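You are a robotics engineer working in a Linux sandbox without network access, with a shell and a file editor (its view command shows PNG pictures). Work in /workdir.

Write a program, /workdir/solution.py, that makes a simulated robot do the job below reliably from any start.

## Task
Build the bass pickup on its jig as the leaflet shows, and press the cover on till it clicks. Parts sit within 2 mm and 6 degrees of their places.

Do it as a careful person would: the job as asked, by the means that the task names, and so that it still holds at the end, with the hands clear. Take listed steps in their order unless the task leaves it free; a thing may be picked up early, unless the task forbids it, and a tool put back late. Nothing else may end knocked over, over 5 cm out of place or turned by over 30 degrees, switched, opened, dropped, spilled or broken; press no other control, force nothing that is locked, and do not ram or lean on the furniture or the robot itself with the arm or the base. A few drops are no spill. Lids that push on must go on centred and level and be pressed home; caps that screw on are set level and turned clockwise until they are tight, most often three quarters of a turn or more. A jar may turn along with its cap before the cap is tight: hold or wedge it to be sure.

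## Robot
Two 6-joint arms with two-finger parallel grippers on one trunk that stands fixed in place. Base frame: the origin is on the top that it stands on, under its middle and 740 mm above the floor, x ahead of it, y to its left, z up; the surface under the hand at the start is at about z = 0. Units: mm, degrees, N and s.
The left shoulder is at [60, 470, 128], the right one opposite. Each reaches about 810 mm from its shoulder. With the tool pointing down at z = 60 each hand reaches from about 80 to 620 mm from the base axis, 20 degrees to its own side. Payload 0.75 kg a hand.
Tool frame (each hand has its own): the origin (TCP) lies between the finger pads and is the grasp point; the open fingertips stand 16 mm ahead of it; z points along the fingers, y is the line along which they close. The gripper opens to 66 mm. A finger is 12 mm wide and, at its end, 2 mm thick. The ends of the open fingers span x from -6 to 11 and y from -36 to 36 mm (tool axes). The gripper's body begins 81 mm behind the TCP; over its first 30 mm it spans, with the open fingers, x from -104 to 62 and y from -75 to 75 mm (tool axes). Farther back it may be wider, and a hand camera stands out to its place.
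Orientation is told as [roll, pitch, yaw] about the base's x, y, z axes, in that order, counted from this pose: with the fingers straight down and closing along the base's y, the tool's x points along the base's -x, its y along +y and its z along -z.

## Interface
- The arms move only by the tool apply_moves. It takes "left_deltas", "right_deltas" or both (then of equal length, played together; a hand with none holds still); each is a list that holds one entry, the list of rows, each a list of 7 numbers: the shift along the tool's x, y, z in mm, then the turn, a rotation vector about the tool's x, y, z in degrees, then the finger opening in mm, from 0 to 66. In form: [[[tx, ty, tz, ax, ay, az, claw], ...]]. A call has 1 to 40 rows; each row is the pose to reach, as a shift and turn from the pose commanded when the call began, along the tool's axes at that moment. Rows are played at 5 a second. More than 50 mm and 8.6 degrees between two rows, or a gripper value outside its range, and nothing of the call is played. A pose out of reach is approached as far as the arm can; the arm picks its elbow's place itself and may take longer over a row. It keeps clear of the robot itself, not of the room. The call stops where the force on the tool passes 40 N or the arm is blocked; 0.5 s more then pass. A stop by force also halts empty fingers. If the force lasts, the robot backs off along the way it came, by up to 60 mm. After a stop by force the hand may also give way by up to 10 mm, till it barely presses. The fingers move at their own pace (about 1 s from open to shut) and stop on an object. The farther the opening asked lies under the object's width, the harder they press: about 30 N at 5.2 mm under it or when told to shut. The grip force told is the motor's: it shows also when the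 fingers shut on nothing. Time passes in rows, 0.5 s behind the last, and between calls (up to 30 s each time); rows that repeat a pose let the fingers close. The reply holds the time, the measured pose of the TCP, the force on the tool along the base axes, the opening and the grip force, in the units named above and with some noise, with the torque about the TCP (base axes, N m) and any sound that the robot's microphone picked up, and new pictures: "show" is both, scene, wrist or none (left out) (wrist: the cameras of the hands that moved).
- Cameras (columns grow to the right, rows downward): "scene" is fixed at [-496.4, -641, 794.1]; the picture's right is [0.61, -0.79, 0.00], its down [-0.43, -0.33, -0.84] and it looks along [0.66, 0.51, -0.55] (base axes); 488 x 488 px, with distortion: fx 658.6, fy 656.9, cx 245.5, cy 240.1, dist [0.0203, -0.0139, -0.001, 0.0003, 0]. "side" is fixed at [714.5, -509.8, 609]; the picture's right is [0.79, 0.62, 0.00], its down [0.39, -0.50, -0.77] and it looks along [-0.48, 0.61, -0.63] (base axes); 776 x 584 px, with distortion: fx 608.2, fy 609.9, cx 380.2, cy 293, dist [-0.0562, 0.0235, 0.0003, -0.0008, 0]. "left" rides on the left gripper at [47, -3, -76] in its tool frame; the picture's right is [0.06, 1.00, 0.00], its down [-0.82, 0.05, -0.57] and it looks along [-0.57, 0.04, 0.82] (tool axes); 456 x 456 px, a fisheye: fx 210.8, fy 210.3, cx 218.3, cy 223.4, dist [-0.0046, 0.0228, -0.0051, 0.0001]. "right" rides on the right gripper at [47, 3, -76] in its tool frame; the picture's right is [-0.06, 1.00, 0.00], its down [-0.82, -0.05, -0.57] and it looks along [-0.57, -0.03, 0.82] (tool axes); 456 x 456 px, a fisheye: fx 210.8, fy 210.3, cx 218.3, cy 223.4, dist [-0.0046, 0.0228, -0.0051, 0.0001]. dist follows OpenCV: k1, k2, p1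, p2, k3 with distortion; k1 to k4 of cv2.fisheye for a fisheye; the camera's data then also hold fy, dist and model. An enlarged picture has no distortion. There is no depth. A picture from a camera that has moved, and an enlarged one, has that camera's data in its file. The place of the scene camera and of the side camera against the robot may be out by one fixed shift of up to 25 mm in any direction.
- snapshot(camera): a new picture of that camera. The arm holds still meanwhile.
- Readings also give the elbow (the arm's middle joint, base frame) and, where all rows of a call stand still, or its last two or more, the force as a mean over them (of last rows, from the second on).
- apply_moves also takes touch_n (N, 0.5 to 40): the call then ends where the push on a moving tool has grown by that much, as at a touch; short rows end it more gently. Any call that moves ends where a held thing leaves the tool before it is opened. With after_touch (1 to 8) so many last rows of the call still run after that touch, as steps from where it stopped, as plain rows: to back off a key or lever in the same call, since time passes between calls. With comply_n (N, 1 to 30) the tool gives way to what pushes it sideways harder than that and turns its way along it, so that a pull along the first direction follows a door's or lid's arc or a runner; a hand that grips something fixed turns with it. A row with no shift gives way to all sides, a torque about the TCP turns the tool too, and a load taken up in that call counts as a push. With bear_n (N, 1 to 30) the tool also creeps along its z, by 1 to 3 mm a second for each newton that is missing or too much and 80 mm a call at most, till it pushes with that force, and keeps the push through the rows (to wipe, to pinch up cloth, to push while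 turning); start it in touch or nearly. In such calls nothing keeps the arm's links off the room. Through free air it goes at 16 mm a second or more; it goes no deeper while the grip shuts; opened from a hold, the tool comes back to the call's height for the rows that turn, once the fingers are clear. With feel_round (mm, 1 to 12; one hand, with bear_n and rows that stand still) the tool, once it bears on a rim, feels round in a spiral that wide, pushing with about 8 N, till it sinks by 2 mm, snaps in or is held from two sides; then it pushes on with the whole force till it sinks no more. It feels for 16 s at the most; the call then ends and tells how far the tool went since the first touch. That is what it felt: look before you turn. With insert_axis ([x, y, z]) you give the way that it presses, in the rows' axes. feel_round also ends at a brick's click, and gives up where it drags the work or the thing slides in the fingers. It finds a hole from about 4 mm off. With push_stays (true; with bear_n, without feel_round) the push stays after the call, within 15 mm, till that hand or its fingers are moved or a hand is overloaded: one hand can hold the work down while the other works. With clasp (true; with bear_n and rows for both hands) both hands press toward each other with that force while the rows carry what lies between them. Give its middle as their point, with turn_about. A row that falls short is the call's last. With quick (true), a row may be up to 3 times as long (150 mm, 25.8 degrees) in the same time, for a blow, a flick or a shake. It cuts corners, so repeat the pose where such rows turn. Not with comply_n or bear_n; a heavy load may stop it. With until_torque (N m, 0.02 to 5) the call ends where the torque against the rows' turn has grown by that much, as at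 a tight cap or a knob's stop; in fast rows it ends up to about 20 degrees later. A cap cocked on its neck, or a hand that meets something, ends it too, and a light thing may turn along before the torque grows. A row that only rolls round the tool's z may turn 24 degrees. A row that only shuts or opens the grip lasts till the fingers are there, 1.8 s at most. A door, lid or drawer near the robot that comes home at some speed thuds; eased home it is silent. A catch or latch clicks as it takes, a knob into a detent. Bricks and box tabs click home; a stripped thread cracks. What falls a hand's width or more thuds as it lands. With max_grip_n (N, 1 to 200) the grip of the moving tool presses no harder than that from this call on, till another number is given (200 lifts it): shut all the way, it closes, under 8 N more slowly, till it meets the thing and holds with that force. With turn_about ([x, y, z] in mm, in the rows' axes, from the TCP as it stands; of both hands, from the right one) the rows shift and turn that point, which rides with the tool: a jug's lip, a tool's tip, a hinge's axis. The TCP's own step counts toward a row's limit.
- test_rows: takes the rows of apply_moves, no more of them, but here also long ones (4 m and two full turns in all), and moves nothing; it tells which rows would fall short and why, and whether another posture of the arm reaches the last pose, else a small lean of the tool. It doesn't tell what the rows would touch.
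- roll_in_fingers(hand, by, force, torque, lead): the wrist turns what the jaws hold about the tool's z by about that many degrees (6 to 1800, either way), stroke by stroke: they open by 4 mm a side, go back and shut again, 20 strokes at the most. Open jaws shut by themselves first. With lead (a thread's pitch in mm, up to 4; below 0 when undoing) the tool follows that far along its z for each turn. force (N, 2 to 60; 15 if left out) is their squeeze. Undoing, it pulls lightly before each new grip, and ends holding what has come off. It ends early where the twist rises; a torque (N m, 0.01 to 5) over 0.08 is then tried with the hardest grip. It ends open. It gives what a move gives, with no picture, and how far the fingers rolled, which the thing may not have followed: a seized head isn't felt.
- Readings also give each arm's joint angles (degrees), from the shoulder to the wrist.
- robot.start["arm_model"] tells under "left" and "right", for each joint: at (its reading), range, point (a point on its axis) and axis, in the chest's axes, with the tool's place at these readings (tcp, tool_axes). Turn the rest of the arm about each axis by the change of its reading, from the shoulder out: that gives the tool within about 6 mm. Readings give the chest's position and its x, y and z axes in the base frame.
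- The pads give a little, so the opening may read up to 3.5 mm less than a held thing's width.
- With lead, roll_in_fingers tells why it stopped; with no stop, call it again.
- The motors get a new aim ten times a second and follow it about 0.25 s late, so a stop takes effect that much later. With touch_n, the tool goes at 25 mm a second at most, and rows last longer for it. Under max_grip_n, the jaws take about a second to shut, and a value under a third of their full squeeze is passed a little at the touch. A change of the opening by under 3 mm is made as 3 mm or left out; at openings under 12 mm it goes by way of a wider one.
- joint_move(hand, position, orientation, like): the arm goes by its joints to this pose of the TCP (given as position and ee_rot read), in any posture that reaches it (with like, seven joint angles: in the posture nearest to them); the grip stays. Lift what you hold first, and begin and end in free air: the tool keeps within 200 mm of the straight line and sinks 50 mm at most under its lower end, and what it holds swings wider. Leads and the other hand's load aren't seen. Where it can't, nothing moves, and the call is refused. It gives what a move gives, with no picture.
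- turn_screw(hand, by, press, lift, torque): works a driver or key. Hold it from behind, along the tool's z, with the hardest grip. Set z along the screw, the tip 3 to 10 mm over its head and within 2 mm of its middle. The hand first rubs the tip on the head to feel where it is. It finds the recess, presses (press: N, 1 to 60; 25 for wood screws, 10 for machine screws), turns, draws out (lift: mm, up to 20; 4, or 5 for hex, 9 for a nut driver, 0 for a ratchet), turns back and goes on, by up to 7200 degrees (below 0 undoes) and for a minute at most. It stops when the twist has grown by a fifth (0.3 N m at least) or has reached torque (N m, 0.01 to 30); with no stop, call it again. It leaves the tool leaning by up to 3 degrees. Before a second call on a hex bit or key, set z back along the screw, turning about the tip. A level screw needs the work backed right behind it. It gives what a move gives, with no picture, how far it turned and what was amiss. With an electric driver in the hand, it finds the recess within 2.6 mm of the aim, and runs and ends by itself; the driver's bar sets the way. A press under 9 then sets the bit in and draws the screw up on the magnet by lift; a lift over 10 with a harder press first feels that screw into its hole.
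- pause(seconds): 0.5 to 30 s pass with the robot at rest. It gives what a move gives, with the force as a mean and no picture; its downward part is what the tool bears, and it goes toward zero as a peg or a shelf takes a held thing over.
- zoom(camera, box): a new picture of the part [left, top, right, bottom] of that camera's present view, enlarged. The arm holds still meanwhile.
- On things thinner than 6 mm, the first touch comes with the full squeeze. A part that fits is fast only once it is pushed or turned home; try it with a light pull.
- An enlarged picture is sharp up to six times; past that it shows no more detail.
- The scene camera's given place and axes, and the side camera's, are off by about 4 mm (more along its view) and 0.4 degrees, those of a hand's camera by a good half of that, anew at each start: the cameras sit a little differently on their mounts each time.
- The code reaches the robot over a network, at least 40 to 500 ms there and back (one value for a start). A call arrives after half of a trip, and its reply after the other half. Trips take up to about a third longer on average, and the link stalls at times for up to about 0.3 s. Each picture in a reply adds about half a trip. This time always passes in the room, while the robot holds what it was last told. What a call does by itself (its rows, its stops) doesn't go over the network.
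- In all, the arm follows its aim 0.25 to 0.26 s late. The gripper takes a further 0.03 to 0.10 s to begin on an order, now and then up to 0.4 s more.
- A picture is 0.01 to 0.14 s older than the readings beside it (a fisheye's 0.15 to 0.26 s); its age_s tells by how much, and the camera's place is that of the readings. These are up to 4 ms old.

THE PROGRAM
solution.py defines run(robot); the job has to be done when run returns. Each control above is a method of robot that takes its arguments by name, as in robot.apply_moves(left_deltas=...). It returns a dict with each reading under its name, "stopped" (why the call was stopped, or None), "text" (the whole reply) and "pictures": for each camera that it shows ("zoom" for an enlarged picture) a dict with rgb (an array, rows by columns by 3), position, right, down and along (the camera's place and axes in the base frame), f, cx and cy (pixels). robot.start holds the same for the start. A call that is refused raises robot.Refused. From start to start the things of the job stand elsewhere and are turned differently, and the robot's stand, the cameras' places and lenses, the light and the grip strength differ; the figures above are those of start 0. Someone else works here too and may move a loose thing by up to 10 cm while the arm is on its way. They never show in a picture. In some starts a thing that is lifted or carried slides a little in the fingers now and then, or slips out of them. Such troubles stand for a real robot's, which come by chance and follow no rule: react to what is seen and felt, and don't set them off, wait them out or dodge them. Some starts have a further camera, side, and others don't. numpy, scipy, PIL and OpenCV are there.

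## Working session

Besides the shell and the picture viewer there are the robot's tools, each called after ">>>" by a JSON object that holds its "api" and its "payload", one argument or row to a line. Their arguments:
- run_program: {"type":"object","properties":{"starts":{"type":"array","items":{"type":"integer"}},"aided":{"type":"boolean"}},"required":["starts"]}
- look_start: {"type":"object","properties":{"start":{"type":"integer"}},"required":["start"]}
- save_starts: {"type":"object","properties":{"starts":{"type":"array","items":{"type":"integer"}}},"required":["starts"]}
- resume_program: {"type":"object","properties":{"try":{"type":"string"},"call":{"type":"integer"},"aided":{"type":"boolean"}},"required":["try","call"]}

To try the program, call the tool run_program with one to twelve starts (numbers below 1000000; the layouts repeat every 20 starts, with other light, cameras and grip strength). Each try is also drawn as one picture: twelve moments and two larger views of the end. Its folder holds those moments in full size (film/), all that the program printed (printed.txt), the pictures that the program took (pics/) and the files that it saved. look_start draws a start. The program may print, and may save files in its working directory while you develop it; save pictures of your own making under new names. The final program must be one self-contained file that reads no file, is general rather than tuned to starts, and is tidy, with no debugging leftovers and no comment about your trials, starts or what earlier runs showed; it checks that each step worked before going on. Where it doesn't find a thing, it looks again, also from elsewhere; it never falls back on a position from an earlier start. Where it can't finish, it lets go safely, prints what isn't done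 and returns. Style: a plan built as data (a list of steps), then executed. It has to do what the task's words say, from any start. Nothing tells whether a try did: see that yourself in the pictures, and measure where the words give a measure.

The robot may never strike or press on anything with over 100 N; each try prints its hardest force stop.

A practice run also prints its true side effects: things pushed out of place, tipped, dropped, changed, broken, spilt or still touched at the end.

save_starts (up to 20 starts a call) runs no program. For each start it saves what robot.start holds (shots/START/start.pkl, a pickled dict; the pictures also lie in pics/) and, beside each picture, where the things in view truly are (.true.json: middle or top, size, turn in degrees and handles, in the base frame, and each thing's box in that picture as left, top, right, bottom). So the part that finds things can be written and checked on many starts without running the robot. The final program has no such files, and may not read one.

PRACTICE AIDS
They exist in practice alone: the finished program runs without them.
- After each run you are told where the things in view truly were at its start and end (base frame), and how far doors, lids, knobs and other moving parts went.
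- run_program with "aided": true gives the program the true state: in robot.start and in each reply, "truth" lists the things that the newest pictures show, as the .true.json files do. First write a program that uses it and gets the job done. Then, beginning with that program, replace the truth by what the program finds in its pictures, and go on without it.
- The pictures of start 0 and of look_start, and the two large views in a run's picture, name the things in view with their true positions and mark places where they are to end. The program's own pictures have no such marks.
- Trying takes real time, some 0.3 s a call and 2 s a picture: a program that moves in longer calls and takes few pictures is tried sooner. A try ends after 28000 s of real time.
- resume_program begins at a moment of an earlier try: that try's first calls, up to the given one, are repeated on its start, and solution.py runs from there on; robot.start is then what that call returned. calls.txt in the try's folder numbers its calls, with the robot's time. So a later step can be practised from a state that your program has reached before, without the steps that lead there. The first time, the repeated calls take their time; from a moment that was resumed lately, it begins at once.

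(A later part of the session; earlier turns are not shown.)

```bash
cd /workdir && cat src/c_vision.py src/d_arm.py
```

```text
# ---------------------------------------------------------------- pictures and edge fitting

class View:
    """A picture with its lens and the pose of its camera."""

    def __init__(self, picture):
        self.rgb = picture['rgb']
        self.size = np.array(self.rgb.shape[1::-1])
        self.focal = np.array([picture['f'], picture.get('fy', picture['f'])])
        self.centre = np.array([picture['cx'], picture['cy']])
        self.fisheye = picture['dist'] if picture.get('model') == 'fisheye' else None
        axes = np.array([picture['right'], picture['down'], picture['along']]).T
        self.pose = pose(Rotation.from_matrix(axes).as_matrix(), picture['position'])
        self.image = cv2.GaussianBlur(np.sqrt(self.rgb.astype(np.float32) + 8) * 16, (0, 0), .7)
        self.blockers = []  # (shape, pose in the camera's frame) of the hand and what it holds

    def project(self, points):
        """The pixels of points given in the camera's frame."""
        if self.fisheye is None:
            return points[..., :2] / np.maximum(points[..., 2:], 1e-3) * self.focal + self.centre
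        radius = np.hypot(points[..., 0], points[..., 1]) + 1e-12
        angle = np.arctan2(radius, points[..., 2])
        bent = angle * np.polyval([*self.fisheye[::-1], 1], angle ** 2)
        return points[..., :2] * (bent / radius)[..., None] * self.focal + self.centre

    def shows(self, points, others=()):
        """Which points (camera's frame) lie in the picture, hidden by nothing that is known."""
        pixels = self.project(points)
        clear = (pixels > 3).all(1) & (pixels < self.size - 4).all(1)
        clear &= points[:, 2] > .45 * np.linalg.norm(points, axis=1)
        placed = [(shape, inv(self.pose) @ at, .25) for shape, at in others]
        for shape, at, margin in placed + [(shape, at, 1.) for shape, at in self.blockers]:
            back = inv(at)
            clear[clear] = ~shape.hides(back[:3, 3], apply(back, points[clear]), margin)
        return clear

    def edges(self, shape, at, others=()):
        """The visible samples of a shape: index, pixel, normal in the picture, pixels per mm."""
        local = inv(self.pose) @ at
        i = shape.seen_from(inv(local)[:3, 3])
        i = i[self.shows(apply(local, shape.points[i]), others)]
        points = apply(local, shape.points[i])
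        pixels = self.project(points)
        along = unit(self.project(points + shape.directions[i] @ local[:3, :3].T * .1) - pixels)
        distance = points[:, 2] if self.fisheye is None else np.linalg.norm(points, axis=1)
        return i, pixels, np.c_[-along[:, 1], along[:, 0]], self.focal[0] / distance

    def slopes(self, points, frame):
        """How the pixels of points (base frame) move with a shift along each axis of a frame."""
        back = inv(self.pose)
        local = apply(back, points)
        pixels = self.project(local)
        return pixels, np.stack([(self.project(local + axis * .01) - pixels) * 100
                                 for axis in (back @ frame)[:3, :3].T], 1)


def sample(image, pixels):
    pixels = pixels.astype(np.float32)
    return cv2.remap(image, pixels[..., 0], pixels[..., 1], cv2.INTER_LINEAR,
                     borderMode=cv2.BORDER_REPLICATE)


def edge_field(image, blur, floor=4.):
    """Edge strength, saturating, as a vector of twice the edge's angle."""
    gx, gy = cv2.Sobel(image, -1, 1, 0) / 8, cv2.Sobel(image, -1, 0, 1) / 8
    xx, yy, xy = (gx * gx).sum(2), (gy * gy).sum(2), (gx * gy).sum(2)
    field = np.dstack([xx - yy, 2 * xy]) / (xx + yy + floor ** 2)[..., None]
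    return cv2.GaussianBlur(field, (0, 0), blur)


def doubled(normals):
    return np.c_[normals[:, 0] ** 2 - normals[:, 1] ** 2, 2 * normals[:, 0] * normals[:, 1]]


def match(view, shape, at, reach, others):
    """For each visible sample the picture's edge within reach mm, and how clear it is."""
    i, pixels, normals, scale = view.edges(shape, at, others)
    if not len(i):
        return None
    scale = np.median(scale)
    span = int(np.clip(round(reach * scale), 2, 40))
    steps = np.arange(-span - 2, span + 3)
    across = pixels[:, None] + steps[None, :, None] * normals[:, None]
    along = np.c_[normals[:, 1], -normals[:, 0]][:, None]
    strip = sum(sample(view.image, across + k * along) for k in (-1.2, 0, 1.2))
    slope = np.linalg.norm(strip[:, 2:] - strip[:, :-2], axis=2) / 6
    before, here, after = slope[:, :-2], slope[:, 1:-1], slope[:, 2:]
    peak = (here >= before) & (here >= after)
    merit = peak * (np.minimum(here, 12) + .1 * here) * np.exp(-.5 * (steps[2:-2] / (.6 * span)) ** 2)
    best = np.arange(len(i)), merit.argmax(1)
    bend = np.minimum(before[best] - 2 * here[best] + after[best], -1e-6)
    offset = steps[2:-2][best[1]] + np.clip(.5 * (before[best] - after[best]) / bend, -.5, .5)
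    clarity = peak[best] * here[best] ** 2 / (here[best] ** 2 + 9)
    return i, pixels + offset[:, None] * normals, normals, clarity, span, scale


def fit(views, shape, start, spread, reaches=(3, 1.5, .8, .5), others=(), frame=None):
    """Moves a shape onto the edges in the pictures.

    spread is how far the start may be off, along and about the axes of the frame (the
    shape's own by default).  Gives the pose and the share of its edges that were found.
    """
    frame = start if frame is None else frame
    mounted = inv(frame) @ start
    stiffness = 1 / np.maximum(spread, 1e-3) ** 2
    moved, quality = frame, 0.
    for reach in reaches:
        matches = [(view, match(view, shape, moved @ mounted, reach, others)) for view in views]
        matches = [(view, found) for view, found in matches if found]
        for _ in range(3):
            normal, pull = np.diag(stiffness), -stiffness * delta(frame, moved)
            total, agreeing = 10., 0.
            for view, (i, targets, normals, clarity, span, scale) in matches:
                points = apply(mounted, shape.points[i])
                pixels, slopes = view.slopes(apply(moved, points), moved)
                errors = ((targets - pixels) * normals).sum(1)
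                linear = (slopes * normals[:, None]).sum(2)
                jacobian = np.c_[linear, np.cross(points, linear) * DEG]
                weights = shape.weights[i] * clarity
                agreeing += weights @ (np.abs(errors) < max(.8, .25 * scale))
                total += shape.weights[i].sum()
                weights = weights / (1 + (errors / max(.5, span / 4)) ** 2)
                normal = normal + jacobian.T @ (jacobian * weights[:, None])
                pull = pull + jacobian.T @ (errors * weights)
            moved = moved @ twist(np.linalg.solve(normal, pull))
            quality = agreeing / total
    return moved @ mounted, quality


def hunt(view, shape, start, radius, turns=(0,), others=(), frame=None, axes=(0, 1, 5), count=3):
    """The poses near the start, on a grid of two shifts and a turn, that suit the picture best."""
    frame = start if frame is None else frame
    spacing = max(radius / 10, .5)
    line = np.arange(-radius, radius + 1e-6, spacing)
    grid = np.array(list(itertools.product(line, line)))
    field, found = None, []
    for angle in turns:
        turned = frame @ twist(np.eye(6)[axes[2]] * angle) @ inv(frame) @ start
        i, _, normals, scale = view.edges(shape, turned, others)
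        if len(i) < 8:
            continue
        if field is None:
            field = edge_field(view.image, max(.7 * spacing * np.median(scale), 1))
        pixels, slopes = view.slopes(apply(turned, shape.points[i]), frame)
        moved = pixels + np.einsum('ga,nap->gnp', grid, slopes[:, axes[:2]])
        merit = (sample(field, moved) * doubled(normals)).sum(2) @ shape.weights[i]
        merit = (merit / shape.weights[i].sum()).reshape(len(line), -1)
        for k in np.flatnonzero(merit >= cv2.dilate(merit, np.ones((3, 3)))):
            found.append((merit.flat[k], shift(*frame[:3, axes[:2]] @ grid[k]) @ turned))
    return [at for _, at in sorted(found, key=lambda item: -item[0])[:count]]


def best_fit(views, shape, starts, spread, **options):
    fits = [fit(views, shape, start, spread, **options) for start in starts]
    return max(fits, key=lambda item: item[1], default=(None, 0.))


def top_view(view, image, height, region, scale, others=()):
    """The image as seen from straight above on a level plane, and where that is valid."""
    (x0, y0), (x1, y1) = region
    ys, xs = np.mgrid[y0:y1:1 / scale, x0:x1:1 / scale].astype(np.float32)
    back = inv(view.pose).astype(np.float32)
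    points = np.dstack([xs, ys]) @ back[:3, :2].T + back[:3, 2] * height + back[:3, 3]
    coarse = points[3::6, 3::6]
    valid = view.shows(coarse.reshape(-1, 3), others).reshape(coarse.shape[:2]).astype(np.uint8)
    valid = cv2.erode(cv2.resize(valid, xs.shape[::-1], interpolation=cv2.INTER_NEAREST), np.ones((7, 7)))
    return sample(image, view.project(points)), valid > 0
# ---------------------------------------------------------------- the arms

JOINTS = [0, 1, 3, 4, 5, 6]                               # the readings that belong to real joints
SLACK = np.array([.21, 0, .42, .08, .08, .18]) * DEG      # how far friction holds each joint back
DRAG = np.array([0, .76, 0, 0, 0, 0]) * DEG / 500         # and how much farther for each mm of leverage
DROOP = np.array([0, -1.55, -.5, 0, 0, 0]) * DEG / 500     # aim less reading for each mm of leverage
BIAS = np.array([0, .4, -.35, 0, 0, 0]) * DEG             # the usual aim less reading, apart from these
DOWN = pose(np.diag([-1., 1., -1.]))                      # the tool with its fingers straight down
TIP = np.array([3.7, 0, 16])                              # the middle between the fingertips
OPEN = 66.


def tool_pose(tip, yaw, lean=0.):
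    """The tool with its fingertips at a point, leaning about the line along which they close."""
    return shift(*tip) @ turn(z=yaw) @ turn(y=lean) @ DOWN @ shift(*-TIP)


def fold_left(angles):
    """By how many degrees the elbow can still bend before the hand meets the shoulder."""
    return 168 - (angles[2] + .4 * angles[4]) / DEG


class Chain:
    """The kinematics of one arm, from the model that the robot gives."""

    def __init__(self, start, hand):
        model = start['arm_model'][hand]
        chest = pose(np.array(start['chest axes']).T, start['chest position'])
        self.home = np.array(model['at'])[JOINTS] * DEG
        self.limits = np.array(model['range'])[JOINTS] * DEG
        self.points = apply(chest, np.array(model['point'])[JOINTS])
        self.axes = unit(np.array(model['axis'])[JOINTS] @ chest[:3, :3].T)
        tool_axes = Rotation.from_matrix(np.array(model['tool_axes']).T).as_matrix()
        self.tool = chest @ pose(tool_axes, model['tcp'])
        self.shoulder, elbow, wrist = self.points[[1, 2, 4]]
        self.wrist = apply(inv(self.tool), wrist)
        self.span = np.linalg.norm(elbow - self.shoulder) + np.linalg.norm(wrist - elbow)

    def links(self, angles):
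        """The tool's pose, and a point on the axis and the axis of each joint."""
        rotation, offset, points, axes = np.eye(3), np.zeros(3), [], []
        for point, axis, angle in zip(self.points, self.axes, angles - self.home):
            points.append(rotation @ point + offset)
            axes.append(rotation @ axis)
            rotation = rotation @ rot(axis * angle)
            offset = points[-1] - rotation @ point
        return pose(rotation, offset) @ self.tool, np.array(points), np.array(axes)

    def forward(self, angles):
        return self.links(angles)[0]

    def inverse(self, target, angles):
        """The joint angles near the given ones that reach a pose, or None."""
        for _ in range(30):
            tool, points, axes = self.links(angles)
            miss = delta(tool, target).reshape(2, 3) @ tool[:3, :3].T * [[1], [DEG]]
            jacobian = np.vstack([np.cross(axes, tool[:3, 3] - points).T, axes.T])
            step = np.linalg.lstsq(jacobian, miss.ravel(), rcond=None)[0]
            angles = angles + step / max(1, np.abs(step).max() / .4)
            if np.abs(step).max() < 1e-5:
                return angles
        return None

    def posture(self, target):
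        """The joint angles that reach a pose with the elbow up and the forearm unturned, or None."""
        wrist = apply(target, self.wrist)
        if np.linalg.norm(wrist - self.shoulder) > self.span - 3:
            return None
        seed = np.array([0, 15, 70, 0, 85, 0]) * DEG
        bearing = [np.arctan2(*(point - self.shoulder)[1::-1]) for point in (wrist, self.points[4])]
        seed[0] = self.home[0] + (bearing[0] - bearing[1]) * self.axes[0, 2]
        across = self.forward(seed)[:3, :3].T @ target[:3, 1]
        seed[5] = np.arctan2(-across[0], across[1]) * np.sign(self.axes[5] @ self.tool[:3, 2])
        angles = self.inverse(target, seed)
        if angles is not None:
            angles[5] = (angles[5] + np.pi) % (2 * np.pi) - np.pi
        return angles


class Arm:
    """One arm with its gripper and camera.  Poses are true ones, as far as calibration goes."""

    def __init__(self, robot, hand):
        self.robot, self.hand = robot, hand
        self.side = 1 if hand == 'left' else -1
        self.chain = Chain(robot.start, hand)
        self.offsets = np.zeros(6)                       # true joint angles less the read ones
        self.bias = BIAS                                 # learnt from where the arm comes to rest
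        self.opening = OPEN
        self.load = None                                 # the Thing in the fingers
        self.held = None                                 # and its pose in the tool's frame
        self.adrift = False                              # whether a stop has left the aim unknown
        self.read(robot.start)
        self.aim = self.angles
        self.lens = View(robot.start['pictures'][hand])
        self.told_mount = self.mount = inv(self.chain.forward(self.angles)) @ self.lens.pose

    @property
    def tool(self):
        return self.chain.forward(self.angles + self.offsets)

    @property
    def tip(self):
        return apply(self.tool, TIP)

    def read(self, reply):
        axes = Rotation.from_euler('xyz', reply[self.hand + '_ee_rot'], degrees=True).as_matrix()
        self.told = pose(axes, reply[self.hand + '_position']) @ DOWN
        rough = np.array(reply[self.hand + '_joint angles'])[JOINTS] * DEG
        exact = self.chain.inverse(self.told, rough)
        self.angles = rough if exact is None else exact
        self.width = reply[self.hand + '_gripper_width']
        self.force = np.array(reply[self.hand + '_force'])
        self.reply = reply

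    def solve(self, target):
        """The motor angles for a true pose."""
        angles = self.chain.posture(target)
        if angles is None:
            raise Setback(f'the {self.hand} arm cannot reach far enough')
        return angles - self.offsets

    def aim_for(self, angles, sense=0.):
        """The aim at which the arm rests at these angles, if its joints arrive turning in this sense."""
        tool, points, axes = self.chain.links(angles)
        leverage = np.cross(axes, points - apply(tool, (0, 0, -110)))[:, 2]
        return angles + self.bias + DROOP * leverage + (SLACK + DRAG * leverage) * np.clip(sense, -1, 1)

    def way(self, begin, end, pace):
        """Joint angles from one set to another, at most pace mm and a few degrees of the tool apart."""
        path = [self.chain.forward(angles) for angles in np.linspace(begin, end, 7)]
        steps = np.array([delta(a, b) for a, b in zip(path, path[1:])])
        longest = np.linalg.norm(steps.reshape(6, 2, 3), axis=2).max(0) * 6
        return list(np.linspace(begin, end, int(max(longest[0] / pace, longest[1] / 6.5)) + 2)[1:])

    def play(self, aims, **options):
        """Sends joint aims as rows."""
        aims = self.way(self.aim, aims[0], 40.)[:-1] + list(aims)
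        for first in range(0, len(aims), 40):
            batch = aims[first:first + 40]
            origin = self.chain.forward(self.aim)
            rows = [[*map(float, delta(origin, self.chain.forward(aim))), float(self.opening)]
                    for aim in batch]
            self.read(self.robot.apply_moves(**{self.hand + '_deltas': [rows]}, **options))
            self.aim = batch[-1]
            if self.reply['stopped'] or 'out of reach' in self.reply['text']:
                self.aim, self.adrift = self.angles, True
                raise Setback(f'the {self.hand} arm did not get there: {self.reply["stopped"] or "out of reach"}')

    def jump(self, target):
        """Goes to a pose through free air by an absolute order, so that the aim is known again."""
        aim = self.aim_for(self.solve(target))
        goal = self.chain.forward(aim)
        orientation = Rotation.from_matrix((goal @ DOWN)[:3, :3]).as_euler('xyz', degrees=True)
        self.read(self.robot.joint_move(
            hand=self.hand, position=goal[:3, 3].tolist(), orientation=orientation.tolist(),
            like=np.insert(aim / DEG, 2, 0).tolist()))
        self.aim, self.adrift = aim, False

    def move(self, *targets, pace=30., free=True, **options):
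        """Goes through poses at about pace mm a row, with an allowance for each joint's friction."""
        stations = [self.angles] + [self.solve(target) for target in targets]
        aims = []
        for begin, end in zip(stations, stations[1:]):
            path = self.way(begin, end, pace)
            if end is stations[-1]:
                path[-1:] = [end - (end - begin) * share / len(path) for share in (.5, .2, .05, 0)]
            aims += [self.aim_for(angles, (end - begin) / (.12 * DEG)) for angles in path]
        self.play(aims, **options)
        dbg2('move', self.hand, free, begin, end, self.angles, self.aim, self.bias)  #DBG
        if free:
            sure = np.maximum(np.clip(np.abs(end - begin) / (.6 * DEG), .2, 1), [0, 0, 0, .5, .5, .5])
            self.bias = np.clip(self.bias + .35 * sure * (end - self.angles), BIAS - .7 * DEG, BIAS + .7 * DEG)

    def settle(self, target, across=1., upward=1., tries=5, pace=10.):
        """Goes to a pose and corrects until the readings put the fingertips there."""
        for _ in range(tries):
            self.move(target, pace=pace)
            miss = self.tip - apply(target, TIP)
            if np.hypot(*miss[:2]) < across and abs(miss[2]) < upward:
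                return True
        return False

    def circle(self, centre, radius):
        """Rubs once round a pose, in the level plane, and back to it."""
        angle = np.arange(14) * 30 * DEG
        path = [self.solve(shift(radius * np.cos(a), radius * np.sin(a)) @ centre) for a in angle]
        path = np.array([self.angles, *path, *[self.solve(centre)] * 2])
        self.play([self.aim_for(after, (after - before) / (.02 * DEG)) for before, after in zip(path, path[1:])])

    def push(self, target):
        """Moves the aim on to a pose beyond what the tool touches, without letting up."""
        self.play(np.linspace(self.aim, self.aim_for(self.solve(target)), 5)[1:])

    def grip(self, opening, rows=4):
        self.opening = opening
        self.play([self.aim] * rows)

    def view(self, picture):
        """A View whose camera is where calibration puts it."""
        view = View(picture)
        angles = self.chain.inverse(view.pose @ inv(self.told_mount), self.angles)
        if angles is not None:
            self.angles = angles
        view.arm, view.angles, view.tool = self.hand, self.angles, self.tool
        view.pose = view.tool @ self.mount
        view.blockers = [(finger_shape(self.width), inv(self.mount))]
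        return view

    def glance(self):
        return self.view(self.robot.snapshot(camera=self.hand)['pictures'][self.hand])

    def look(self, points, margin=8.):
        """An enlarged picture that takes in these points."""
        local = apply(inv(self.tool @ self.mount), np.atleast_2d(points))
        flat = np.clip(local[:, :2] / np.maximum(local[:, 2:], 1), -1.3, 1.3)
        middle = (flat.min(0) + flat.max(0)) / 2
        return self.enlarge(middle, np.ptp(flat, axis=0).max() / 2 + margin / local[:, 2].mean())

    def enlarge(self, middle, half):
        """An enlarged picture of a square on the plane one unit ahead of the camera."""
        corners = self.lens.project(np.c_[middle + half * np.array(QUADRANTS), np.ones(4)])
        box = np.sort(corners, axis=0)[1:3].ravel().clip(0, self.lens.size[0] - 1)
        return self.view(self.robot.zoom(camera=self.hand, box=box.tolist())['pictures']['zoom'])

    def find_mount(self, poses):
        """Learns how the camera really sits from where it sees the open fingers."""
        views, told = [], [self.told_mount]
        for target in poses:
            self.move(target, show='wrist')
            views.append(View(self.reply['pictures'][self.hand]))
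            told.append(inv(self.told) @ views[-1].pose)
        self.told_mount = told[0] @ twist(np.mean([delta(told[0], mount) for mount in told], axis=0))
        for view in views:
            view.pose = self.told_mount
        fingers, along = finger_shape(self.width), self.told_mount[:3, 2]
        starts = [at for view, depth in itertools.product(views, (-5, 0, 5))
                  for at in hunt(view, fingers, shift(*along * depth), 6, count=1)]
        at, quality = best_fit(views, fingers, starts, (5, 5, 5, .1, .1, .1), reaches=(2, 1.5, 1, .5))
        dbg('mount', self.hand, quality, at[:3, 3])  #DBG
        self.mount = inv(at) @ self.told_mount
        return quality > .5
```

```bash
cd /workdir && cat src/e_finding.py src/f_bench.py src/g_calibration.py
```

```text
# ---------------------------------------------------------------- finding things from afar

LEAFLET_WIDTH, LEAFLET_DEPTH, LEAFLET_HEIGHT = 420., 193., 265.


def leaflet_distance(at, points):
    """How far points lie outside the leaflet's stand; its frame is at its front foot, x backwards."""
    x, y, z = apply(inv(at), points).T
    slope = np.hypot(LEAFLET_DEPTH, LEAFLET_HEIGHT)
    return np.max([(z * LEAFLET_DEPTH - x * LEAFLET_HEIGHT) / slope, np.abs(y) - LEAFLET_WIDTH / 2,
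                   z - LEAFLET_HEIGHT], axis=0)


def spot_jig(view, shape):
    """The jig's pose in a wide picture from an arm that may not be calibrated yet, or None."""
    corner = view.pose[:2, 3] - 350
    image, valid = top_view(view, view.rgb, 16, (corner, corner + 700), .5)
    red, green, blue = np.log(image.astype(np.float32) + 10).transpose(2, 0, 1)
    mask = ((blue - red > .45) & (blue - green > .2) & valid).astype(np.uint8)
    outlines, _ = cv2.findContours(mask, cv2.RETR_EXTERNAL, cv2.CHAIN_APPROX_SIMPLE)
    starts = []
    for blob in sorted(outlines, key=cv2.contourArea)[-4:]:
        middle, sides, angle = cv2.minAreaRect(blob)
        if 35 < max(sides) < 130 and min(sides) > 25:
            for extra in (0, 90, 180, 270)[:2 if shape is JIG.shape else 4]:
                guess = shift(*corner + 2 * np.array(middle)) @ turn(z=angle + extra)
                starts += hunt(view, shape, guess, 30, turns=(-5, 0, 5), count=2)
    at, quality = best_fit([view], shape, starts, (30, 30, 30, 5, 5, 10),
                           reaches=(12, 9, 6, 4, 3, 2, 1.5))
    return at if quality > .55 else None


def stamp(points, values, scale):
    """A square kernel with these values at these points around its middle."""
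    half = int(np.linalg.norm(points, axis=1).max() * scale) + 2
    kernel = np.zeros((2 * half + 1,) * 2, np.complex64)
    low, share = np.divmod(points * scale + half, 1)
    for step in itertools.product((0, 1), repeat=2):
        columns, rows = (low.astype(int) + step).T
        np.add.at(kernel, (rows, columns), values * np.where(step, share, 1 - share).prod(1))
    return kernel


def find_leaflet(views):
    """The pose of the leaflet's stand, by the line at which white paper begins on the mat."""
    region, paper, seen = ((250, -400), (750, 450)), 0, 0
    for view in views:
        image, valid = top_view(view, view.rgb, 0, region, .25)
        if valid.sum() > 500:
            red, green, blue = np.log(image + 10.).transpose(2, 0, 1)
            mat = valid & (green - red > np.percentile((green - red)[valid], 75) - .05)
            paper = paper + (valid & (green - red < np.median((green - red)[mat]) - .15)
                             & (blue > np.median(blue[mat])))
            seen = seen + valid
    share = np.float32(paper / np.maximum(seen, 1))
    points = np.mgrid[-18:20:4, -258:260:4].reshape(2, -1).T
    values = np.where((points[:, 0] > 0) & (np.abs(points[:, 1]) < LEAFLET_WIDTH / 2), 1., -1.)
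    found = []
    for yaw in np.arange(-30, 31, 1.5):
        kernel = stamp(points @ turn(z=yaw)[:2, :2].T, values / (values > 0).sum(), .25).real
        _, merit, _, place = cv2.minMaxLoc(cv2.filter2D(share, -1, kernel, borderType=cv2.BORDER_CONSTANT))
        found.append((merit, shift(*np.array(place) * 4 + region[0]) @ turn(z=yaw)))
    merit, at = max(found, key=lambda item: item[0])
    dbg('leaflet', merit, at[:2, 3], heading(at))  #DBG
    return at if merit > .3 else None
# ---------------------------------------------------------------- the bench: what lies where

@dataclass(eq=False)
class Thing:
    """A thing on the bench.  Once built in, its place is kept relative to its host."""
    kind: Kind
    place: np.ndarray
    host: 'Thing' = None
    seat: np.ndarray = None   # where on the host it belongs

    @property
    def pose(self):
        return self.place if self.host is None else self.host.pose @ self.place

    @pose.setter
    def pose(self, value):
        self.place = value if self.host is None else inv(self.host.pose) @ value

    @property
    def middle(self):
        return apply(self.pose, (0, 0, self.kind.size[2] / 2))

    def corners(self):
        a, b, height = self.kind.size
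        return apply(self.pose, list(itertools.product((-a / 2, a / 2), (-b / 2, b / 2), (0, height))))

    def distance(self, points):
        """How far the points lie outside the thing."""
        local, half = apply(inv(self.pose), points), np.array(self.kind.size) / 2
        rough = (np.abs(local - half * UP) - half).max(1)
        return rough if rough.min() > 30 else self.kind.shape.distance(local)


def bearing(arm, point):
    return np.arctan2(*(point[:2] - arm.chain.shoulder[:2])[::-1]) / DEG


def raised(at, height):
    return shift(z=height) @ at


def finger_points(opening):
    """Points on the outline of the fingers' ends, in the tool frame."""
    points = []
    for back in (0, 3, 6, 10, 15, 21, 28, 36):
        xs = np.linspace(-1.2 - .37 * back, 8.6 + .21 * back, 4)
        for x, y, side in itertools.product(xs, (.1 * back, 1.4 + .39 * back), (1, -1)):
            points.append((x, side * (opening / 2 + y), 16 - back))
    return np.array(points)


def body_points():
    """Points on the roots of the fingers, the rail, the cameras and the wrist, in the tool frame."""
    boxes = (((-35, 22), (-55, 55), (-80, -42)), ((-45, 25), (-77, 77), (-108, -82)),
             ((35, 60), (-14, 14), (-97, -76)), ((-104, -65), (-26, 26), (-140, -93)),
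             ((-122, -104), (-26, 26), (-140, -112)), ((-45, 45), (-45, 45), (-240, -110)))
    return np.array([point for box in boxes
                     for point in itertools.product(*[np.linspace(*side, np.ptp(side) // 30 + 2) for side in box])])


BODY = body_points()


class Bench:
    """The two arms and what is known of the things before them."""

    def __init__(self, robot):
        self.robot = robot
        self.arms = [Arm(robot, hand) for hand in ('left', 'right')]
        self.things = []
        self.jig = None
        self.leaflet = None
        self.glances = []    # wide pictures of the jig's surroundings
        self.surveys = 0
        self.stale = True    # whether a part may lie where it is not known to
        self.dropped = False
        self.vacant = []     # parts that were thought to be there and were not
        self.awkward = []    # poses of the tool in which taking a part has failed

    def count(self, kind):
        return sum(thing.kind is kind for thing in self.things)

    def loose(self, kind):
        return [thing for thing in self.things if thing.kind is kind and thing.host is None]

    def built(self, kind):
        return [thing for thing in self.things if thing.kind is kind and (thing.host or thing is self.jig)]

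    def work(self):
        """The jig and what is built on it as one shape, in the jig's frame."""
        back = inv(self.jig.pose)
        return Shape.union([(thing.kind.shape, back @ thing.pose) for thing in self.things
                            if thing.host or thing is self.jig])

    def forget(self, thing):
        self.things.remove(thing)
        self.stale = True

    def others(self, thing, within=120.):
        """The shapes near a thing that may hide parts of it."""
        held = [arm.load for arm in self.arms]
        return [(other.kind.shape, other.pose) for other in self.things
                if other is not thing and other not in held and other.kind not in (BLOCK, BOARD)
                and np.linalg.norm(other.middle - thing.middle) < within]

    def room(self, points, skip=(), table=0.):
        """The least distance of the points from the table, the leaflet and the known things."""
        gaps = [points[:, 2].min() - table]
        if self.leaflet is not None:
            gaps.append(leaflet_distance(self.leaflet, points).min() - 6)
        low = points[points[:, 2] < 100]
        if len(low):
            gaps += [thing.distance(low).min() for thing in self.things if thing not in skip]
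        return min(gaps)

    def body_room(self, tool):
        """The least distance of the hand's body from the trunk and from all else."""
        points = apply(tool, BODY)
        return min(np.hypot(*points[:, :2].T).min() - 40, self.room(points))

    def strain(self, arm, tool):
        """What speaks against a pose of the tool: 0 if nothing does, 100 or more if it is not to be had."""
        angles = arm.chain.posture(tool)
        if angles is None:
            return 1000.
        stretch = np.linalg.norm(apply(tool, arm.chain.wrist) - arm.chain.shoulder) / arm.chain.span
        to_limit = np.minimum(angles - arm.chain.limits[:, 0], arm.chain.limits[:, 1] - angles).min() / DEG
        return (np.interp(stretch, (.88, .95, .975, .99), (0, 4, 20, 100))
                + np.interp(to_limit, (3, 8, 20), (100, 10, 0))
                + np.interp(fold_left(angles), (0, 4, 12), (100, 10, 0))
                + np.interp(angles[4] / DEG, (10, 20, 35), (100, 10, 0))
                + np.interp(abs(angles[3]) / DEG, (30, 60, 100), (0, 3, 30))
                + np.interp(self.body_room(tool), (3, 10, 25), (100, 10, 0)))

    def swept_room(self, arm, poses):
        """The room that the hand and its load have at each point of the way through these poses."""
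        ends = finger_points(OPEN if arm.load is None else arm.width)
        if arm.load is not None:
            ends = np.vstack([ends, apply(arm.held, arm.load.kind.shape.points[::10])])
        stations = [arm.solve(at) for at in poses]
        path = stations[:1] + [angles for leg in zip(stations, stations[1:]) for angles in arm.way(*leg, 20.)]
        tools = [arm.chain.forward(angles + arm.offsets) for angles in path]
        return [min(3 * fold_left(angles), self.body_room(tool), self.room(apply(tool, ends), [arm.load], 30))
                for angles, tool in zip(path, tools)]

    def ways(self, arm, here, target):
        """Poses that lead from above one pose to above another: directly, then by turning the hand elsewhere."""
        for height in (70, 95, 130, 170):
            yield [self.lifted(arm, at, height) for at in (here, target)]
        ends = [self.lifted(arm, at, 110) for at in (here, target)]
        rolls = [np.clip(angles[5] + angles[3] * np.cos(angles[4]), -2.8, 2.8) for angles in map(arm.solve, ends)]
        hubs = [np.array([x, y * arm.side, 150]) for x, y in itertools.product((180, 240, 300), range(-40, 400, 80))]
        for hub in sorted(hubs, key=lambda hub: sum(np.linalg.norm(hub - at[:3, 3]) for at in ends)):
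            angles = arm.chain.posture(tool_pose(hub, bearing(arm, hub), -10))
            if angles is not None:
                yield [ends[0], *(arm.chain.forward(np.r_[angles[:5], roll]) for roll in rolls), ends[1]]

    def travel(self, arm, target):
        """Goes to a pose on a way that keeps clear of everything on the bench."""
        for other in self.arms:
            if other is not arm and np.linalg.norm(delta(other.tool, self.rest_pose(other))[:3]) > 60:
                self.park(other)
        self.cross(arm, target)

    def cross(self, arm, target):
        here = arm.tool
        if np.linalg.norm(delta(here, target).reshape(2, 3) / [[40], [10]]) < 1:
            return arm.move(target, pace=15)
        best, most = None, 4.
        for number, way in enumerate(self.ways(arm, here, target)):
            if all(arm.chain.posture(at) is not None for at in way):
                rooms = self.swept_room(arm, way)
                if min(rooms) > most:
                    best, most = way, min(rooms)
                if min(rooms) > min(17, max(rooms[0], 8) - 2, max(rooms[-1], 8) - 2) and most > 4:
                    break
        dbg('cross', arm.hand, most, number) if most < 17 or number > 3 else 0  #DBG
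        if best is None:
            raise Setback(f'the {arm.hand} arm has no free way')
        return arm.move(*best, target)

    @staticmethod
    def lifted(arm, tool, height=95.):
        """A pose with its fingertips at least this high, drawn in if the arm is too short for it."""
        tool = raised(tool, max(height - apply(tool, TIP)[2], 0))
        reach = apply(tool, arm.chain.wrist) - arm.chain.shoulder
        excess = max(np.linalg.norm(reach) - .975 * arm.chain.span, 0)
        return shift(*-unit(reach[:2]) * excess * 1.1) @ tool

    @staticmethod
    def rest_pose(arm):
        return tool_pose((270, 430 * arm.side, 170), -20 * arm.side)

    def park(self, arm):
        self.cross(arm, self.rest_pose(arm))

    def easiest(self, arm, tools):
        """The pose among these that suits the arm best, and its strain."""
        strains = [self.strain(arm, tool) for tool in tools]
        return tools[int(np.argmin(strains))], min(strains)
# ---------------------------------------------------------------- calibration

LOOKOUTS = ((300, 60), (250, 160), (330, -30), (220, 0))
# Views of the jig: the hand's turn from the arm's own bearing, its lean and the camera's distance.
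CALIBRATION_VIEWS = ((0, -25, 190), (-65, -10, 165), (65, -10, 165), (0, -10, 240),
                     (130, 15, 165), (-130, 15, 165), (180, 25, 200))


def viewpoint(bench, arm, point, yaw, lean, distance):
    """A pose from which the camera sees a point above the fingertips, drawn in if need be."""
    tool = tool_pose((0, 0, 0), yaw, lean)
    camera = tool @ arm.mount
    sight = unit(camera[:3, 2] - .5 * camera[:3, 1])
    return bench.lifted(arm, shift(*point - sight * distance - camera[:3, 3]) @ tool)


def search_jig(bench, arm):
    """Looks for the jig from one place after another."""
    known, shape = ([], JIG.shape) if bench.jig is None else ([bench.jig.pose[:2, 3]], bench.work())
    for place in known + list(LOOKOUTS):
        point = np.r_[place, 0]
        bench.travel(arm, viewpoint(bench, arm, point, bearing(arm, point), -15, 290))
        bench.glances.append(arm.glance())
        if bench.jig is None:
            bench.leaflet = find_leaflet(bench.glances)
        at = spot_jig(bench.glances[-1], shape)
        if at is not None:
            return at
    raise Setback('the jig is nowhere to be seen')


def sight_jig(bench, arm):
    """Pairs of the arm's angles and the jig's pose in the camera's frame, from several sides."""
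    at, sightings = search_jig(bench, arm), []
    for yaw, lean, distance in CALIBRATION_VIEWS:
        middle = np.r_[at[:2, 3], 16]
        tool = viewpoint(bench, arm, middle, bearing(arm, middle) + yaw, lean, distance)
        if bench.strain(arm, tool) > 50:
            continue
        bench.travel(arm, tool)
        bench.glances.append(arm.glance())
        seen = spot_jig(bench.glances[-1], JIG.shape)
        if seen is not None:
            view = arm.look(Thing(JIG, seen).corners(), 0)
            at, quality = fit([view], JIG.shape, seen, (10, 10, 10, 3, 3, 3))
            if quality > .6:
                sightings.append((arm, view.angles, inv(view.pose) @ at))
    return sightings


def calibrate(bench):
    """Finds the joints' offsets that make all views of the jig agree on one jig lying flat."""
    sightings = []
    for arm in bench.arms:
        sightings += sight_jig(bench, arm)
        bench.park(arm)
    if min(sum(arm is seer for seer, _, _ in sightings) for arm in bench.arms) < 3:
        raise Setback('the jig was seen from too few sides')

    def seen_jigs(offsets):
        own = dict(zip(bench.arms, offsets))
        return [arm.chain.forward(angles + own[arm][:6] * DEG) @ turn(*own[arm][6:]) @ arm.mount @ seen
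                for arm, angles, seen in sightings]

    def misses(x):
        jig = first @ twist([*x[18:20], 0, 0, 0, x[20]])
        return np.array([delta(jig, facing(seen, jig)) for seen in seen_jigs(x[:18].reshape(2, 9))])

    def residuals(x):
        return np.r_[(misses(x) / [.4, .4, .4, .2, .2, .2]).ravel(),
                     (x[:18].reshape(2, 9) / np.repeat([2, .2], [6, 3])).ravel()]

    first = level(seen_jigs(np.zeros((2, 9)))[0])
    x = least_squares(residuals, np.zeros(21)).x
    x = least_squares(residuals, x, loss='soft_l1').x
    dbg('cal', x[:9], x[9:18], 'rms', np.sqrt((misses(x) ** 2).mean(0)), len(sightings))  #DBG
    if np.abs(misses(x)[:, :3]).max() > 3:
        raise Setback('the views of the jig disagree')
    for arm, offsets in zip(bench.arms, x[:18].reshape(2, 9)):
        arm.offsets, arm.mount = offsets[:6] * DEG, turn(*offsets[6:]) @ arm.mount
        for view in bench.glances:
            if view.arm == arm.hand:
                view.pose = arm.chain.forward(view.angles + arm.offsets) @ arm.mount
    bench.jig = Thing(JIG, first @ twist([*x[18:20], 0, 0, 0, x[20]]))
    bench.things, bench.leaflet = [bench.jig], find_leaflet(bench.glances)


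def facing(at, like):
    """The pose of a thing whose ends are alike, turned to face the same way as another."""
    return at if at[:3, 0] @ like[:3, 0] >= 0 else at @ turn(z=180)


def get_ready(bench):
    """Takes both hands aside and lets each camera find its own fingers."""
    for arm in bench.arms:
        arm.jump(bench.rest_pose(arm))
    for arm in bench.arms:
        poses = [bench.rest_pose(arm) @ turn(z=yaw) for yaw in (35, -35, 0)]
        if not (arm.find_mount(poses) or arm.find_mount([raised(at, -80) for at in poses])):
            raise Setback(f'the {arm.hand} camera does not see its fingers')
```

```bash
cd /workdir && cat src/h_survey.py src/i_handling.py
```

```text
# ---------------------------------------------------------------- surveying the bench

def zigzag(xs, ys):
    return [(x, y) for k, y in enumerate(ys) for x in xs[::(-1) ** k]]


SURVEY = zigzag((150, 250, 350, 430), (290, 180, 70)) + zigzag((140, 240, 340, 440), (-40, -130, -220, -310))
WIDER_SURVEY = (zigzag((100, 200, 300, 400, 500), (350, 240, 130, 30))
                + zigzag((80, 180, 280, 380, 480), (-30, -140, -250, -360)))
STOCK = {BLOCK: 1, BOARD: 1, PLATE: 1, COVER: 1, COIL: 2, BAR: 1, POLE: 8}


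def overviews(bench, places, turned=0.):
    """Enlarged pictures from straight above these places."""
    views = []
    for x, y in places:
        options = []
        for arm, yaw, height in itertools.product(bench.arms, (0, -35, 35, -70, 70, 180), (200, 240)):
            tool = tool_pose((0, 0, 0), yaw + turned)
            tool = shift(*(x, y, height) - (tool @ arm.mount)[:3, 3]) @ tool
            rolling = np.linalg.norm(delta(arm.tool, tool)[3:])
            cost = bench.strain(arm, tool) + abs(yaw) / 10 + rolling / 20 + height / 5 + 15 * (arm.side * y < 0)
            options.append((cost, arm, tool))
        cost, arm, tool = min(options, key=lambda item: item[0])
        if cost < 120:
            bench.travel(arm, tool)
            views.append(arm.enlarge(np.array([0, -.88]), .75))
    return views


@dataclass(frozen=True, eq=False)
class Lie:
    """One way in which a kind of thing may lie, and what it then looks like from above."""
    kind: Kind
    rest: np.ndarray   # its pose when it lies so at the origin
    step: int          # the steps, in degrees, in which it is looked for
    lifts: tuple       # how far over what lies under its middle its underside may be
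    spots: list        # places on its top that, like their mirror images, have this colour:
    tint: tuple        # the logarithms of red and of blue over green, and how far they may be off
    shade: tuple       # the least and the most green


def on_side(kind, **axis):
    return shift(z=kind.size[1] / 2) @ turn(**axis) @ shift(z=-kind.size[2] / 2)


FLAT, GREY, WOOD = np.eye(4), (0, 0, .17), (.22, -.28, .25)
LIES = (Lie(BLOCK, FLAT, 4, (0,), [(80, 68, 14)], WOOD, (30, 255)),
        Lie(BOARD, FLAT, 4, (0,), [(80, 64, 8)], WOOD, (30, 255)),
        Lie(PLATE, FLAT, 3, (0, 8), [(26, 17, 2)], (.17, -.75, .33), (50, 255)),
        Lie(COVER, FLAT, 4, (0, 8), [(19, 0, 22)], (.04, -.2, .2), (110, 255)),
        Lie(COIL, FLAT, 4, (-6, 0, 8), [(19, 6, 13)], GREY, (15, 170)),
        Lie(COIL, on_side(COIL, x=90), 4, (0,), [(22, 1.5, 21)], (.6, -.6, .45), (15, 255)),
        Lie(BAR, FLAT, 4, (0, 8), [(22, 2, 6)], GREY, (10, 150)),
        Lie(BAR, on_side(BAR, x=90), 4, (0,), [(22, .5, 12)], GREY, (10, 150)),
        Lie(POLE, FLAT, 180, (-8, 0), [(1.3, 1.3, 23)], GREY, (45, 255)),
        Lie(POLE, on_side(POLE, y=90), 10, (0,), [(7, .8, 9.5), (3, 2.6, 8.7)], GREY, (45, 255)))


def looks_right(views, lie, at):
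    """The share of the pictures in which a thing has its colour there, and its surroundings another."""
    spots = np.vstack([np.multiply(lie.spots, (*signs, 1)) for signs in QUADRANTS])
    extent = np.abs(Thing(lie.kind, lie.rest).corners()).max(0)
    around = np.c_[outline(*extent[:2] + 5, 5, 2), np.full(12, extent[2] / 2)]
    votes = []
    for view in views:
        placed = [apply(inv(view.pose) @ at @ inv(lie.rest), points) for points in (spots, around)]
        placed = [points[view.shows(points)] for points in placed]
        if min(map(len, placed)):
            inside, outside = (sample(view.rgb, view.project(points)[None])[0] for points in placed)
            logs = np.log(inside + 10.)
            tinted = np.linalg.norm(logs[:, ::2] - logs[:, 1:2] - lie.tint[:2], axis=1) < lie.tint[2]
            lit = (inside[:, 1] >= lie.shade[0]) & (inside[:, 1] <= lie.shade[1])
            contrast = np.log(outside + 10.) - np.median(logs[tinted & lit] if (tinted & lit).any() else logs, axis=0)
            alike = (np.ptp(contrast, axis=1) < .13) & (np.abs(contrast[:, 1]) < .3)
            votes.append(min(len(lie.spots) * np.mean(tinted & lit), 1) * np.clip(1.4 - 3 * alike.mean(), 0, 1))
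    return np.sum(votes) / max(len(votes), 1.5)


class Sweep:
    """The edges that several pictures agree on, on level planes at one height after another."""

    def __init__(self, views):
        nadirs = np.array([view.pose[:2, 3] for view in views])
        self.corner = np.floor(nadirs.min(0) - 170)
        self.size = [fft.next_fast_len(int(side)) for side in np.ptp(nadirs, axis=0)[::-1] + 342]
        self.views, self.spectra = views, {}

    def spectrum(self, height):
        if height not in self.spectra:
            total, count = np.zeros(self.size, np.complex64), np.zeros(self.size, np.float32)
            for view in self.views:
                column, row = (view.pose[:2, 3] - 170 - self.corner).astype(int)
                low = self.corner + (column, row)
                image, valid = top_view(view, view.image, height, (low, low + 340), 1)
                window = np.s_[row:row + 340, column:column + 340]
                total[window] += edge_field(image, .8).view(np.complex64)[..., 0] * valid
                count[window] += valid
            self.spectra[height] = fft.fft2(total / np.maximum(count + .3, 2.3))
        return self.spectra[height]

    def floor(self, things):
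        """The height of what a thing would lie on, for each pixel."""
        heights = np.zeros(self.size, np.uint8)
        tops = [apply(thing.pose, top) for thing in things for top in thing.kind.shape.tops
                if np.ptp(top, axis=0).max() > 30 and tilt(thing.pose) < 4]
        for top in sorted(tops, key=lambda ring: ring[:, 2].mean()):
            cv2.fillConvexPoly(heights, np.int32(np.round(top[:, :2] - self.corner)), round(top[:, 2].mean()))
        return heights

    def candidates(self, lie, things):
        """The poses in which a thing that lies so suits the edges best, with their merits."""
        shape = lie.kind.shape
        slants = (0, -65, -40, 40, 65) if lie.kind is POLE and tilt(lie.rest) > 45 else (0,)
        i = np.unique(np.hstack([shape.seen_from(apply(inv(lie.rest) @ turn(x=slant), 1e4 * UP)) for slant in slants]))
        points = apply(lie.rest, shape.points[i])
        run = shape.directions[i] @ lie.rest[:2, :3].T @ (1, 1j)
        usual = np.median(points[:, 2])
        weights = shape.weights[i] * (np.abs(points[:, 2] - usual) < 5) * (np.abs(run) > .5)
        floor, feet = self.floor(things), {}
        for height, lift in itertools.product(np.unique(floor).tolist(), lie.lifts):
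            if lift >= 0 or height == BLOCK.size[2]:
                feet[height + lift] = feet.get(height + lift, False) | (floor == height)
        best, yaws, heights = np.zeros((3, *self.size), np.float32)
        for yaw in range(0, 180, lie.step):
            kernel = stamp(points[:, :2] @ turn(z=yaw)[:2, :2].T,
                           -run ** 2 * np.exp(2j * yaw * DEG) * weights / weights.sum(), 1)
            wanted, half = fft.fft2(kernel, self.size).conj(), len(kernel) // 2
            for foot, allowed in feet.items():
                merit = fft.ifft2(self.spectrum(2 * round((foot + usual) / 2)) * wanted).real
                merit = np.roll(merit, (half, half), (0, 1))
                better = allowed & (merit > best)
                best[better], yaws[better], heights[better] = merit[better], yaw, foot
        peaks = np.argwhere((best >= cv2.dilate(best, np.ones((9, 9)))) & (best > .13))
        return [(best[peak], shift(*self.corner + peak[::-1], heights[peak]) @ turn(z=yaws[peak]) @ lie.rest)
                for peak in sorted(map(tuple, peaks), key=lambda peak: -best[peak])[:250]]


def in_the_clear(bench, thing):
    """Whether a thing could be there without lying inside the leaflet's stand or a known thing."""
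    half = np.array(thing.kind.size) / 2
    core = apply(thing.pose, np.linspace(-1, 1, 9)[:, None] * half * np.where(half == half.max(), .85, 0) + half * UP)
    if bench.leaflet is not None and leaflet_distance(bench.leaflet, core.mean(0)[None])[0] < 8:
        return False
    if any(other.kind is thing.kind and np.linalg.norm(other.middle - thing.middle) < 8 for other in bench.vacant):
        return False
    if thing.kind is POLE:
        return all(other.distance(np.vstack([core[4:], core[4:] + 6 * UP])).min() > (4 if other.kind is POLE else 1.5) for other in bench.things)
    return all(other.distance(core).min() > 1.5 for other in bench.things)


def recognise(bench, views):
    """Adds what the pictures show to the things on the bench, till the stock is complete."""
    sweeps = [Sweep(own) for own in ([view for view in views if view.arm == arm.hand] for arm in bench.arms) if own]
    for kind, count in STOCK.items():
        if bench.count(kind) >= count:
            continue
        supports = [thing for thing in bench.things
                    if thing.kind in (BLOCK, BOARD) or bench.dropped and (thing.host or thing is bench.jig)]
        found = []
        for sweep, lie in itertools.product(sweeps, [lie for lie in LIES if lie.kind is kind]):
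            clear = (item for item in sweep.candidates(lie, supports) if in_the_clear(bench, Thing(kind, item[1])))
            found += [(merit * looks_right(sweep.views, lie, at), sweep.views, lie, at)
                      for merit, at in itertools.islice(clear, 8 + 4 * count)]
        for score, own, lie, at in sorted(found, key=lambda item: -item[0]):
            thing = Thing(kind, at)
            if score > .12 and in_the_clear(bench, thing):
                dbg('found', kind.name, score, thing.middle, tilt(at), bench.count(kind) < count, *[at] * hasattr(bench, 'test'))  #DBG
                if bench.count(kind) < count:
                    if kind is not POLE:
                        spread = (4, 4, 0, 0, 0, 3) if kind in (BLOCK, BOARD) else kind.spread(4, 4, 3, 1, 3, 3)
                        thing.pose, _ = fit(own, kind.shape, at, spread, (4, 3, 2, 1.5), frame=at @ inv(lie.rest))
                    bench.things.append(thing)


def survey(bench):
    """Finds all loose things anew, each time from other places."""
    places = WIDER_SURVEY if bench.surveys % 3 == 2 else SURVEY
    views = overviews(bench, places, (0, 25, -25)[bench.surveys % 3])
    bench.surveys += 1
    bench.things = [thing for thing in bench.things if thing.host or thing is bench.jig]
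    recognise(bench, views)
    bench.stale = False
    keep(bench, 'survey', views)  #DBG
# ---------------------------------------------------------------- planning how a part is moved

@dataclass
class Hold:
    """One way for an arm to hold a part."""
    arm: Arm
    tool: np.ndarray   # the tool's pose in the part's frame
    width: float
    cost: float


@dataclass
class Move:
    """A hold with the pose in which the part is taken and the one in which it is put down."""
    hold: Hold
    start: np.ndarray
    opening: float
    cost: float
    goal: np.ndarray = None
    final: bool = False   # whether the goal is the part's seat


def spins(kind, at):
    """The poses, the same way up, in which a part looks as it does in this one."""
    return [at @ turn(z=angle) for angle in range(0, 360, 30 if kind is POLE else 180)]


def like_poses(kind, at):
    flipped = at @ shift(z=kind.size[2]) @ turn(y=180)
    return spins(kind, at) + (spins(kind, flipped) if kind.reversible else [])


def stands_on_edge(thing):
    return thing.kind is not POLE and abs(thing.pose[2, 1]) > .75


def tipped(kind):
    """A part on one long edge, from where it falls flat."""
    return shift(y=kind.size[1] / 2) @ turn(x=-45) @ shift(y=-kind.size[1] / 2)


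def rest_for(kind, tool):
    """How a part is put down by a tool that has this pose in the part's frame."""
    if abs(tool[2, 1]) > .7:
        return tipped(kind)
    return on_side(kind, y=-90) if tool[2, 2] > -.35 else FLAT


def holds(bench, kind, on_edge=False):
    frame, grips, width = FLAT, kind.grips, kind.size[1]
    if on_edge:
        frame, grips, width = inv(on_side(kind, x=-90)), [(0, max(width - 6, width * .7))], kind.size[2]
    leans = {lean: .15 * abs(lean) + .1 * max(lean, 0) for lean in range(-30, 31, 10)}
    if kind is POLE:
        leans.update({-50: 10, -45: 10, 40: 10, 45: 10, 90: 8})
    return [Hold(arm, frame @ tool_pose((x, 0, z), 0, lean), width, leans[lean] + .4 * abs(x) + 3 * (rank > 0))
            for arm, lean, (rank, (x, z)) in itertools.product(bench.arms, leans, enumerate(grips))]


def crowding(bench, thing, tool, opening):
    """What speaks against having the fingers there, opened so far."""
    room = bench.room(apply(tool, finger_points(opening)), [thing])
    return np.interp(room, (-2.5, -1, 1, 3), (100, 40, 8, 0))


def ways_to_take(bench, thing):
    """The moves, as yet without a goal, by which a part can be picked up, the easiest first."""
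    moves = []
    for hold, start in itertools.product(holds(bench, thing.kind, stands_on_edge(thing)),
                                         like_poses(thing.kind, thing.pose)):
        tool = start @ hold.tool
        if tool[2, 2] > -.6 or abs(tool[2, 1]) > .45:
            continue
        cost = hold.cost + bench.strain(hold.arm, tool)
        if cost < 100:
            cost += sum(15 for other in bench.awkward if np.linalg.norm(delta(other, tool)) < 12)
            extra, gap = min((crowding(bench, thing, tool, hold.width + 2 * gap) + 2 * (5 - gap), gap)
                             for gap in (5, 3.5, 2.5))
            moves.append(Move(hold, start, hold.width + 2 * gap, cost + extra))
    return sorted(moves, key=lambda move: move.cost)


def way_to_seat(bench, hold, kind, seat):
    """The cost of bringing a part so held to a seat, and the like pose of the seat that is easiest."""
    return min(((bench.strain(hold.arm, raised(goal @ hold.tool, kind.entry + 5)), goal)
                for goal in spins(kind, seat)), key=lambda item: item[0])


def free_spots(bench, thing, near):
    """Poses flat on the table with room all round, the nearest first."""
    a, b = np.array(thing.kind.size[:2]) / 2
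    ground = np.array(list(itertools.product(np.linspace(-a, a, 7), (-b - 8, 0, b + 8), [4])))
    places = sorted(itertools.product(range(120, 440, 30), range(-360, 361, 30)),
                    key=lambda place: np.hypot(*place - near[:2]))
    for place in places:
        if bench.room(np.array([[*place, 4]]), [thing], table=-50) > b + 26:
            spots = [shift(*place) @ turn(z=yaw) for yaw in range(0, 360, 30)]
            yield from (spot for spot in spots if bench.room(apply(spot, ground), [thing], table=-50) > 18)


def direct_moves(bench, takes, kind, seat):
    """Moves that bring a part right to its seat; those that cannot be the best are left out."""
    least = 100
    for take in takes:
        if take.hold.tool[2, 2] < -.85 and take.cost < least:
            cost, goal = way_to_seat(bench, take.hold, kind, seat)
            least = min(least, take.cost + cost)
            yield replace(take, cost=take.cost + cost, goal=goal, final=True)


def stopovers(bench, takes, thing, seat):
    """Moves to free spots, with the cost of going on from there to the seat counted in."""
    kind, least = thing.kind, 200
    lasts = [min(((hold.cost + way_to_seat(bench, hold, kind, seat)[0], hold) for hold in holds(bench, kind)
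                  if hold.arm is arm and hold.cost < 8), key=lambda item: item[0]) for arm in bench.arms]
    least_last = min(cost for cost, _ in lasts)

    def onward(arm, spot, rest):
        if tilt(rest) > 80:  # a pole that is laid down is stood up next, by a hand that leans one way and then the other
            return sum(bench.strain(arm, spot @ tool_pose((0, 0, z), 0, lean)) for z, lean in ((5, -45), (15, 45)))
        return min(cost + bench.strain(last.arm, spot @ turn(z=yaw) @ last.tool)
                   for (cost, last), yaw in itertools.product(lasts, (0, 180))) - least_last

    rests = [rest_for(kind, take.hold.tool) for take in takes]
    options = sorted(((take.cost + least_last + (65 if tilt(rest) > 80 else 25), take, rest)
                      for take, rest in zip(takes, rests)), key=lambda option: option[0])[:5]
    spots = itertools.islice(free_spots(bench, thing, (thing.middle + seat[:3, 3]) / 2), 600)
    for rank, spot in enumerate(spots):
        hopeful = [(cost + rank / 40, take, rest) for cost, take, rest in options if cost + rank / 40 < least]
        if not hopeful:
            return
        for cost, take, rest in hopeful:
            cost += bench.strain(take.hold.arm, spot @ rest @ take.hold.tool)
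            if cost < least:
                cost += onward(take.hold.arm, spot, rest)
            if cost < least:
                least = cost
                yield replace(take, cost=cost, goal=spot @ rest)


def plan_move(bench, thing, seat):
    """The move that brings a part to its seat or, if that is easier, to a free spot on the way."""
    takes = ways_to_take(bench, thing)
    moves = list(direct_moves(bench, takes, thing.kind, seat))
    if all(move.cost > 30 for move in moves):
        moves += stopovers(bench, takes, thing, seat)
    best = min(moves, key=lambda move: move.cost, default=None)
    if best is None or best.cost > 160:
        bench.forget(thing)
        raise Setback(f'no arm can get at the {thing.kind.name}')
    dbg('PLAN', thing.kind.name, best.hold.arm.hand, 'cost', best.cost, 'final', best.final, 'tool', delta(DOWN, best.hold.tool @ shift(*TIP)), 'open', best.opening, 'from', thing.middle, 'to', best.goal[:3, 3])  #DBG
    return best
```

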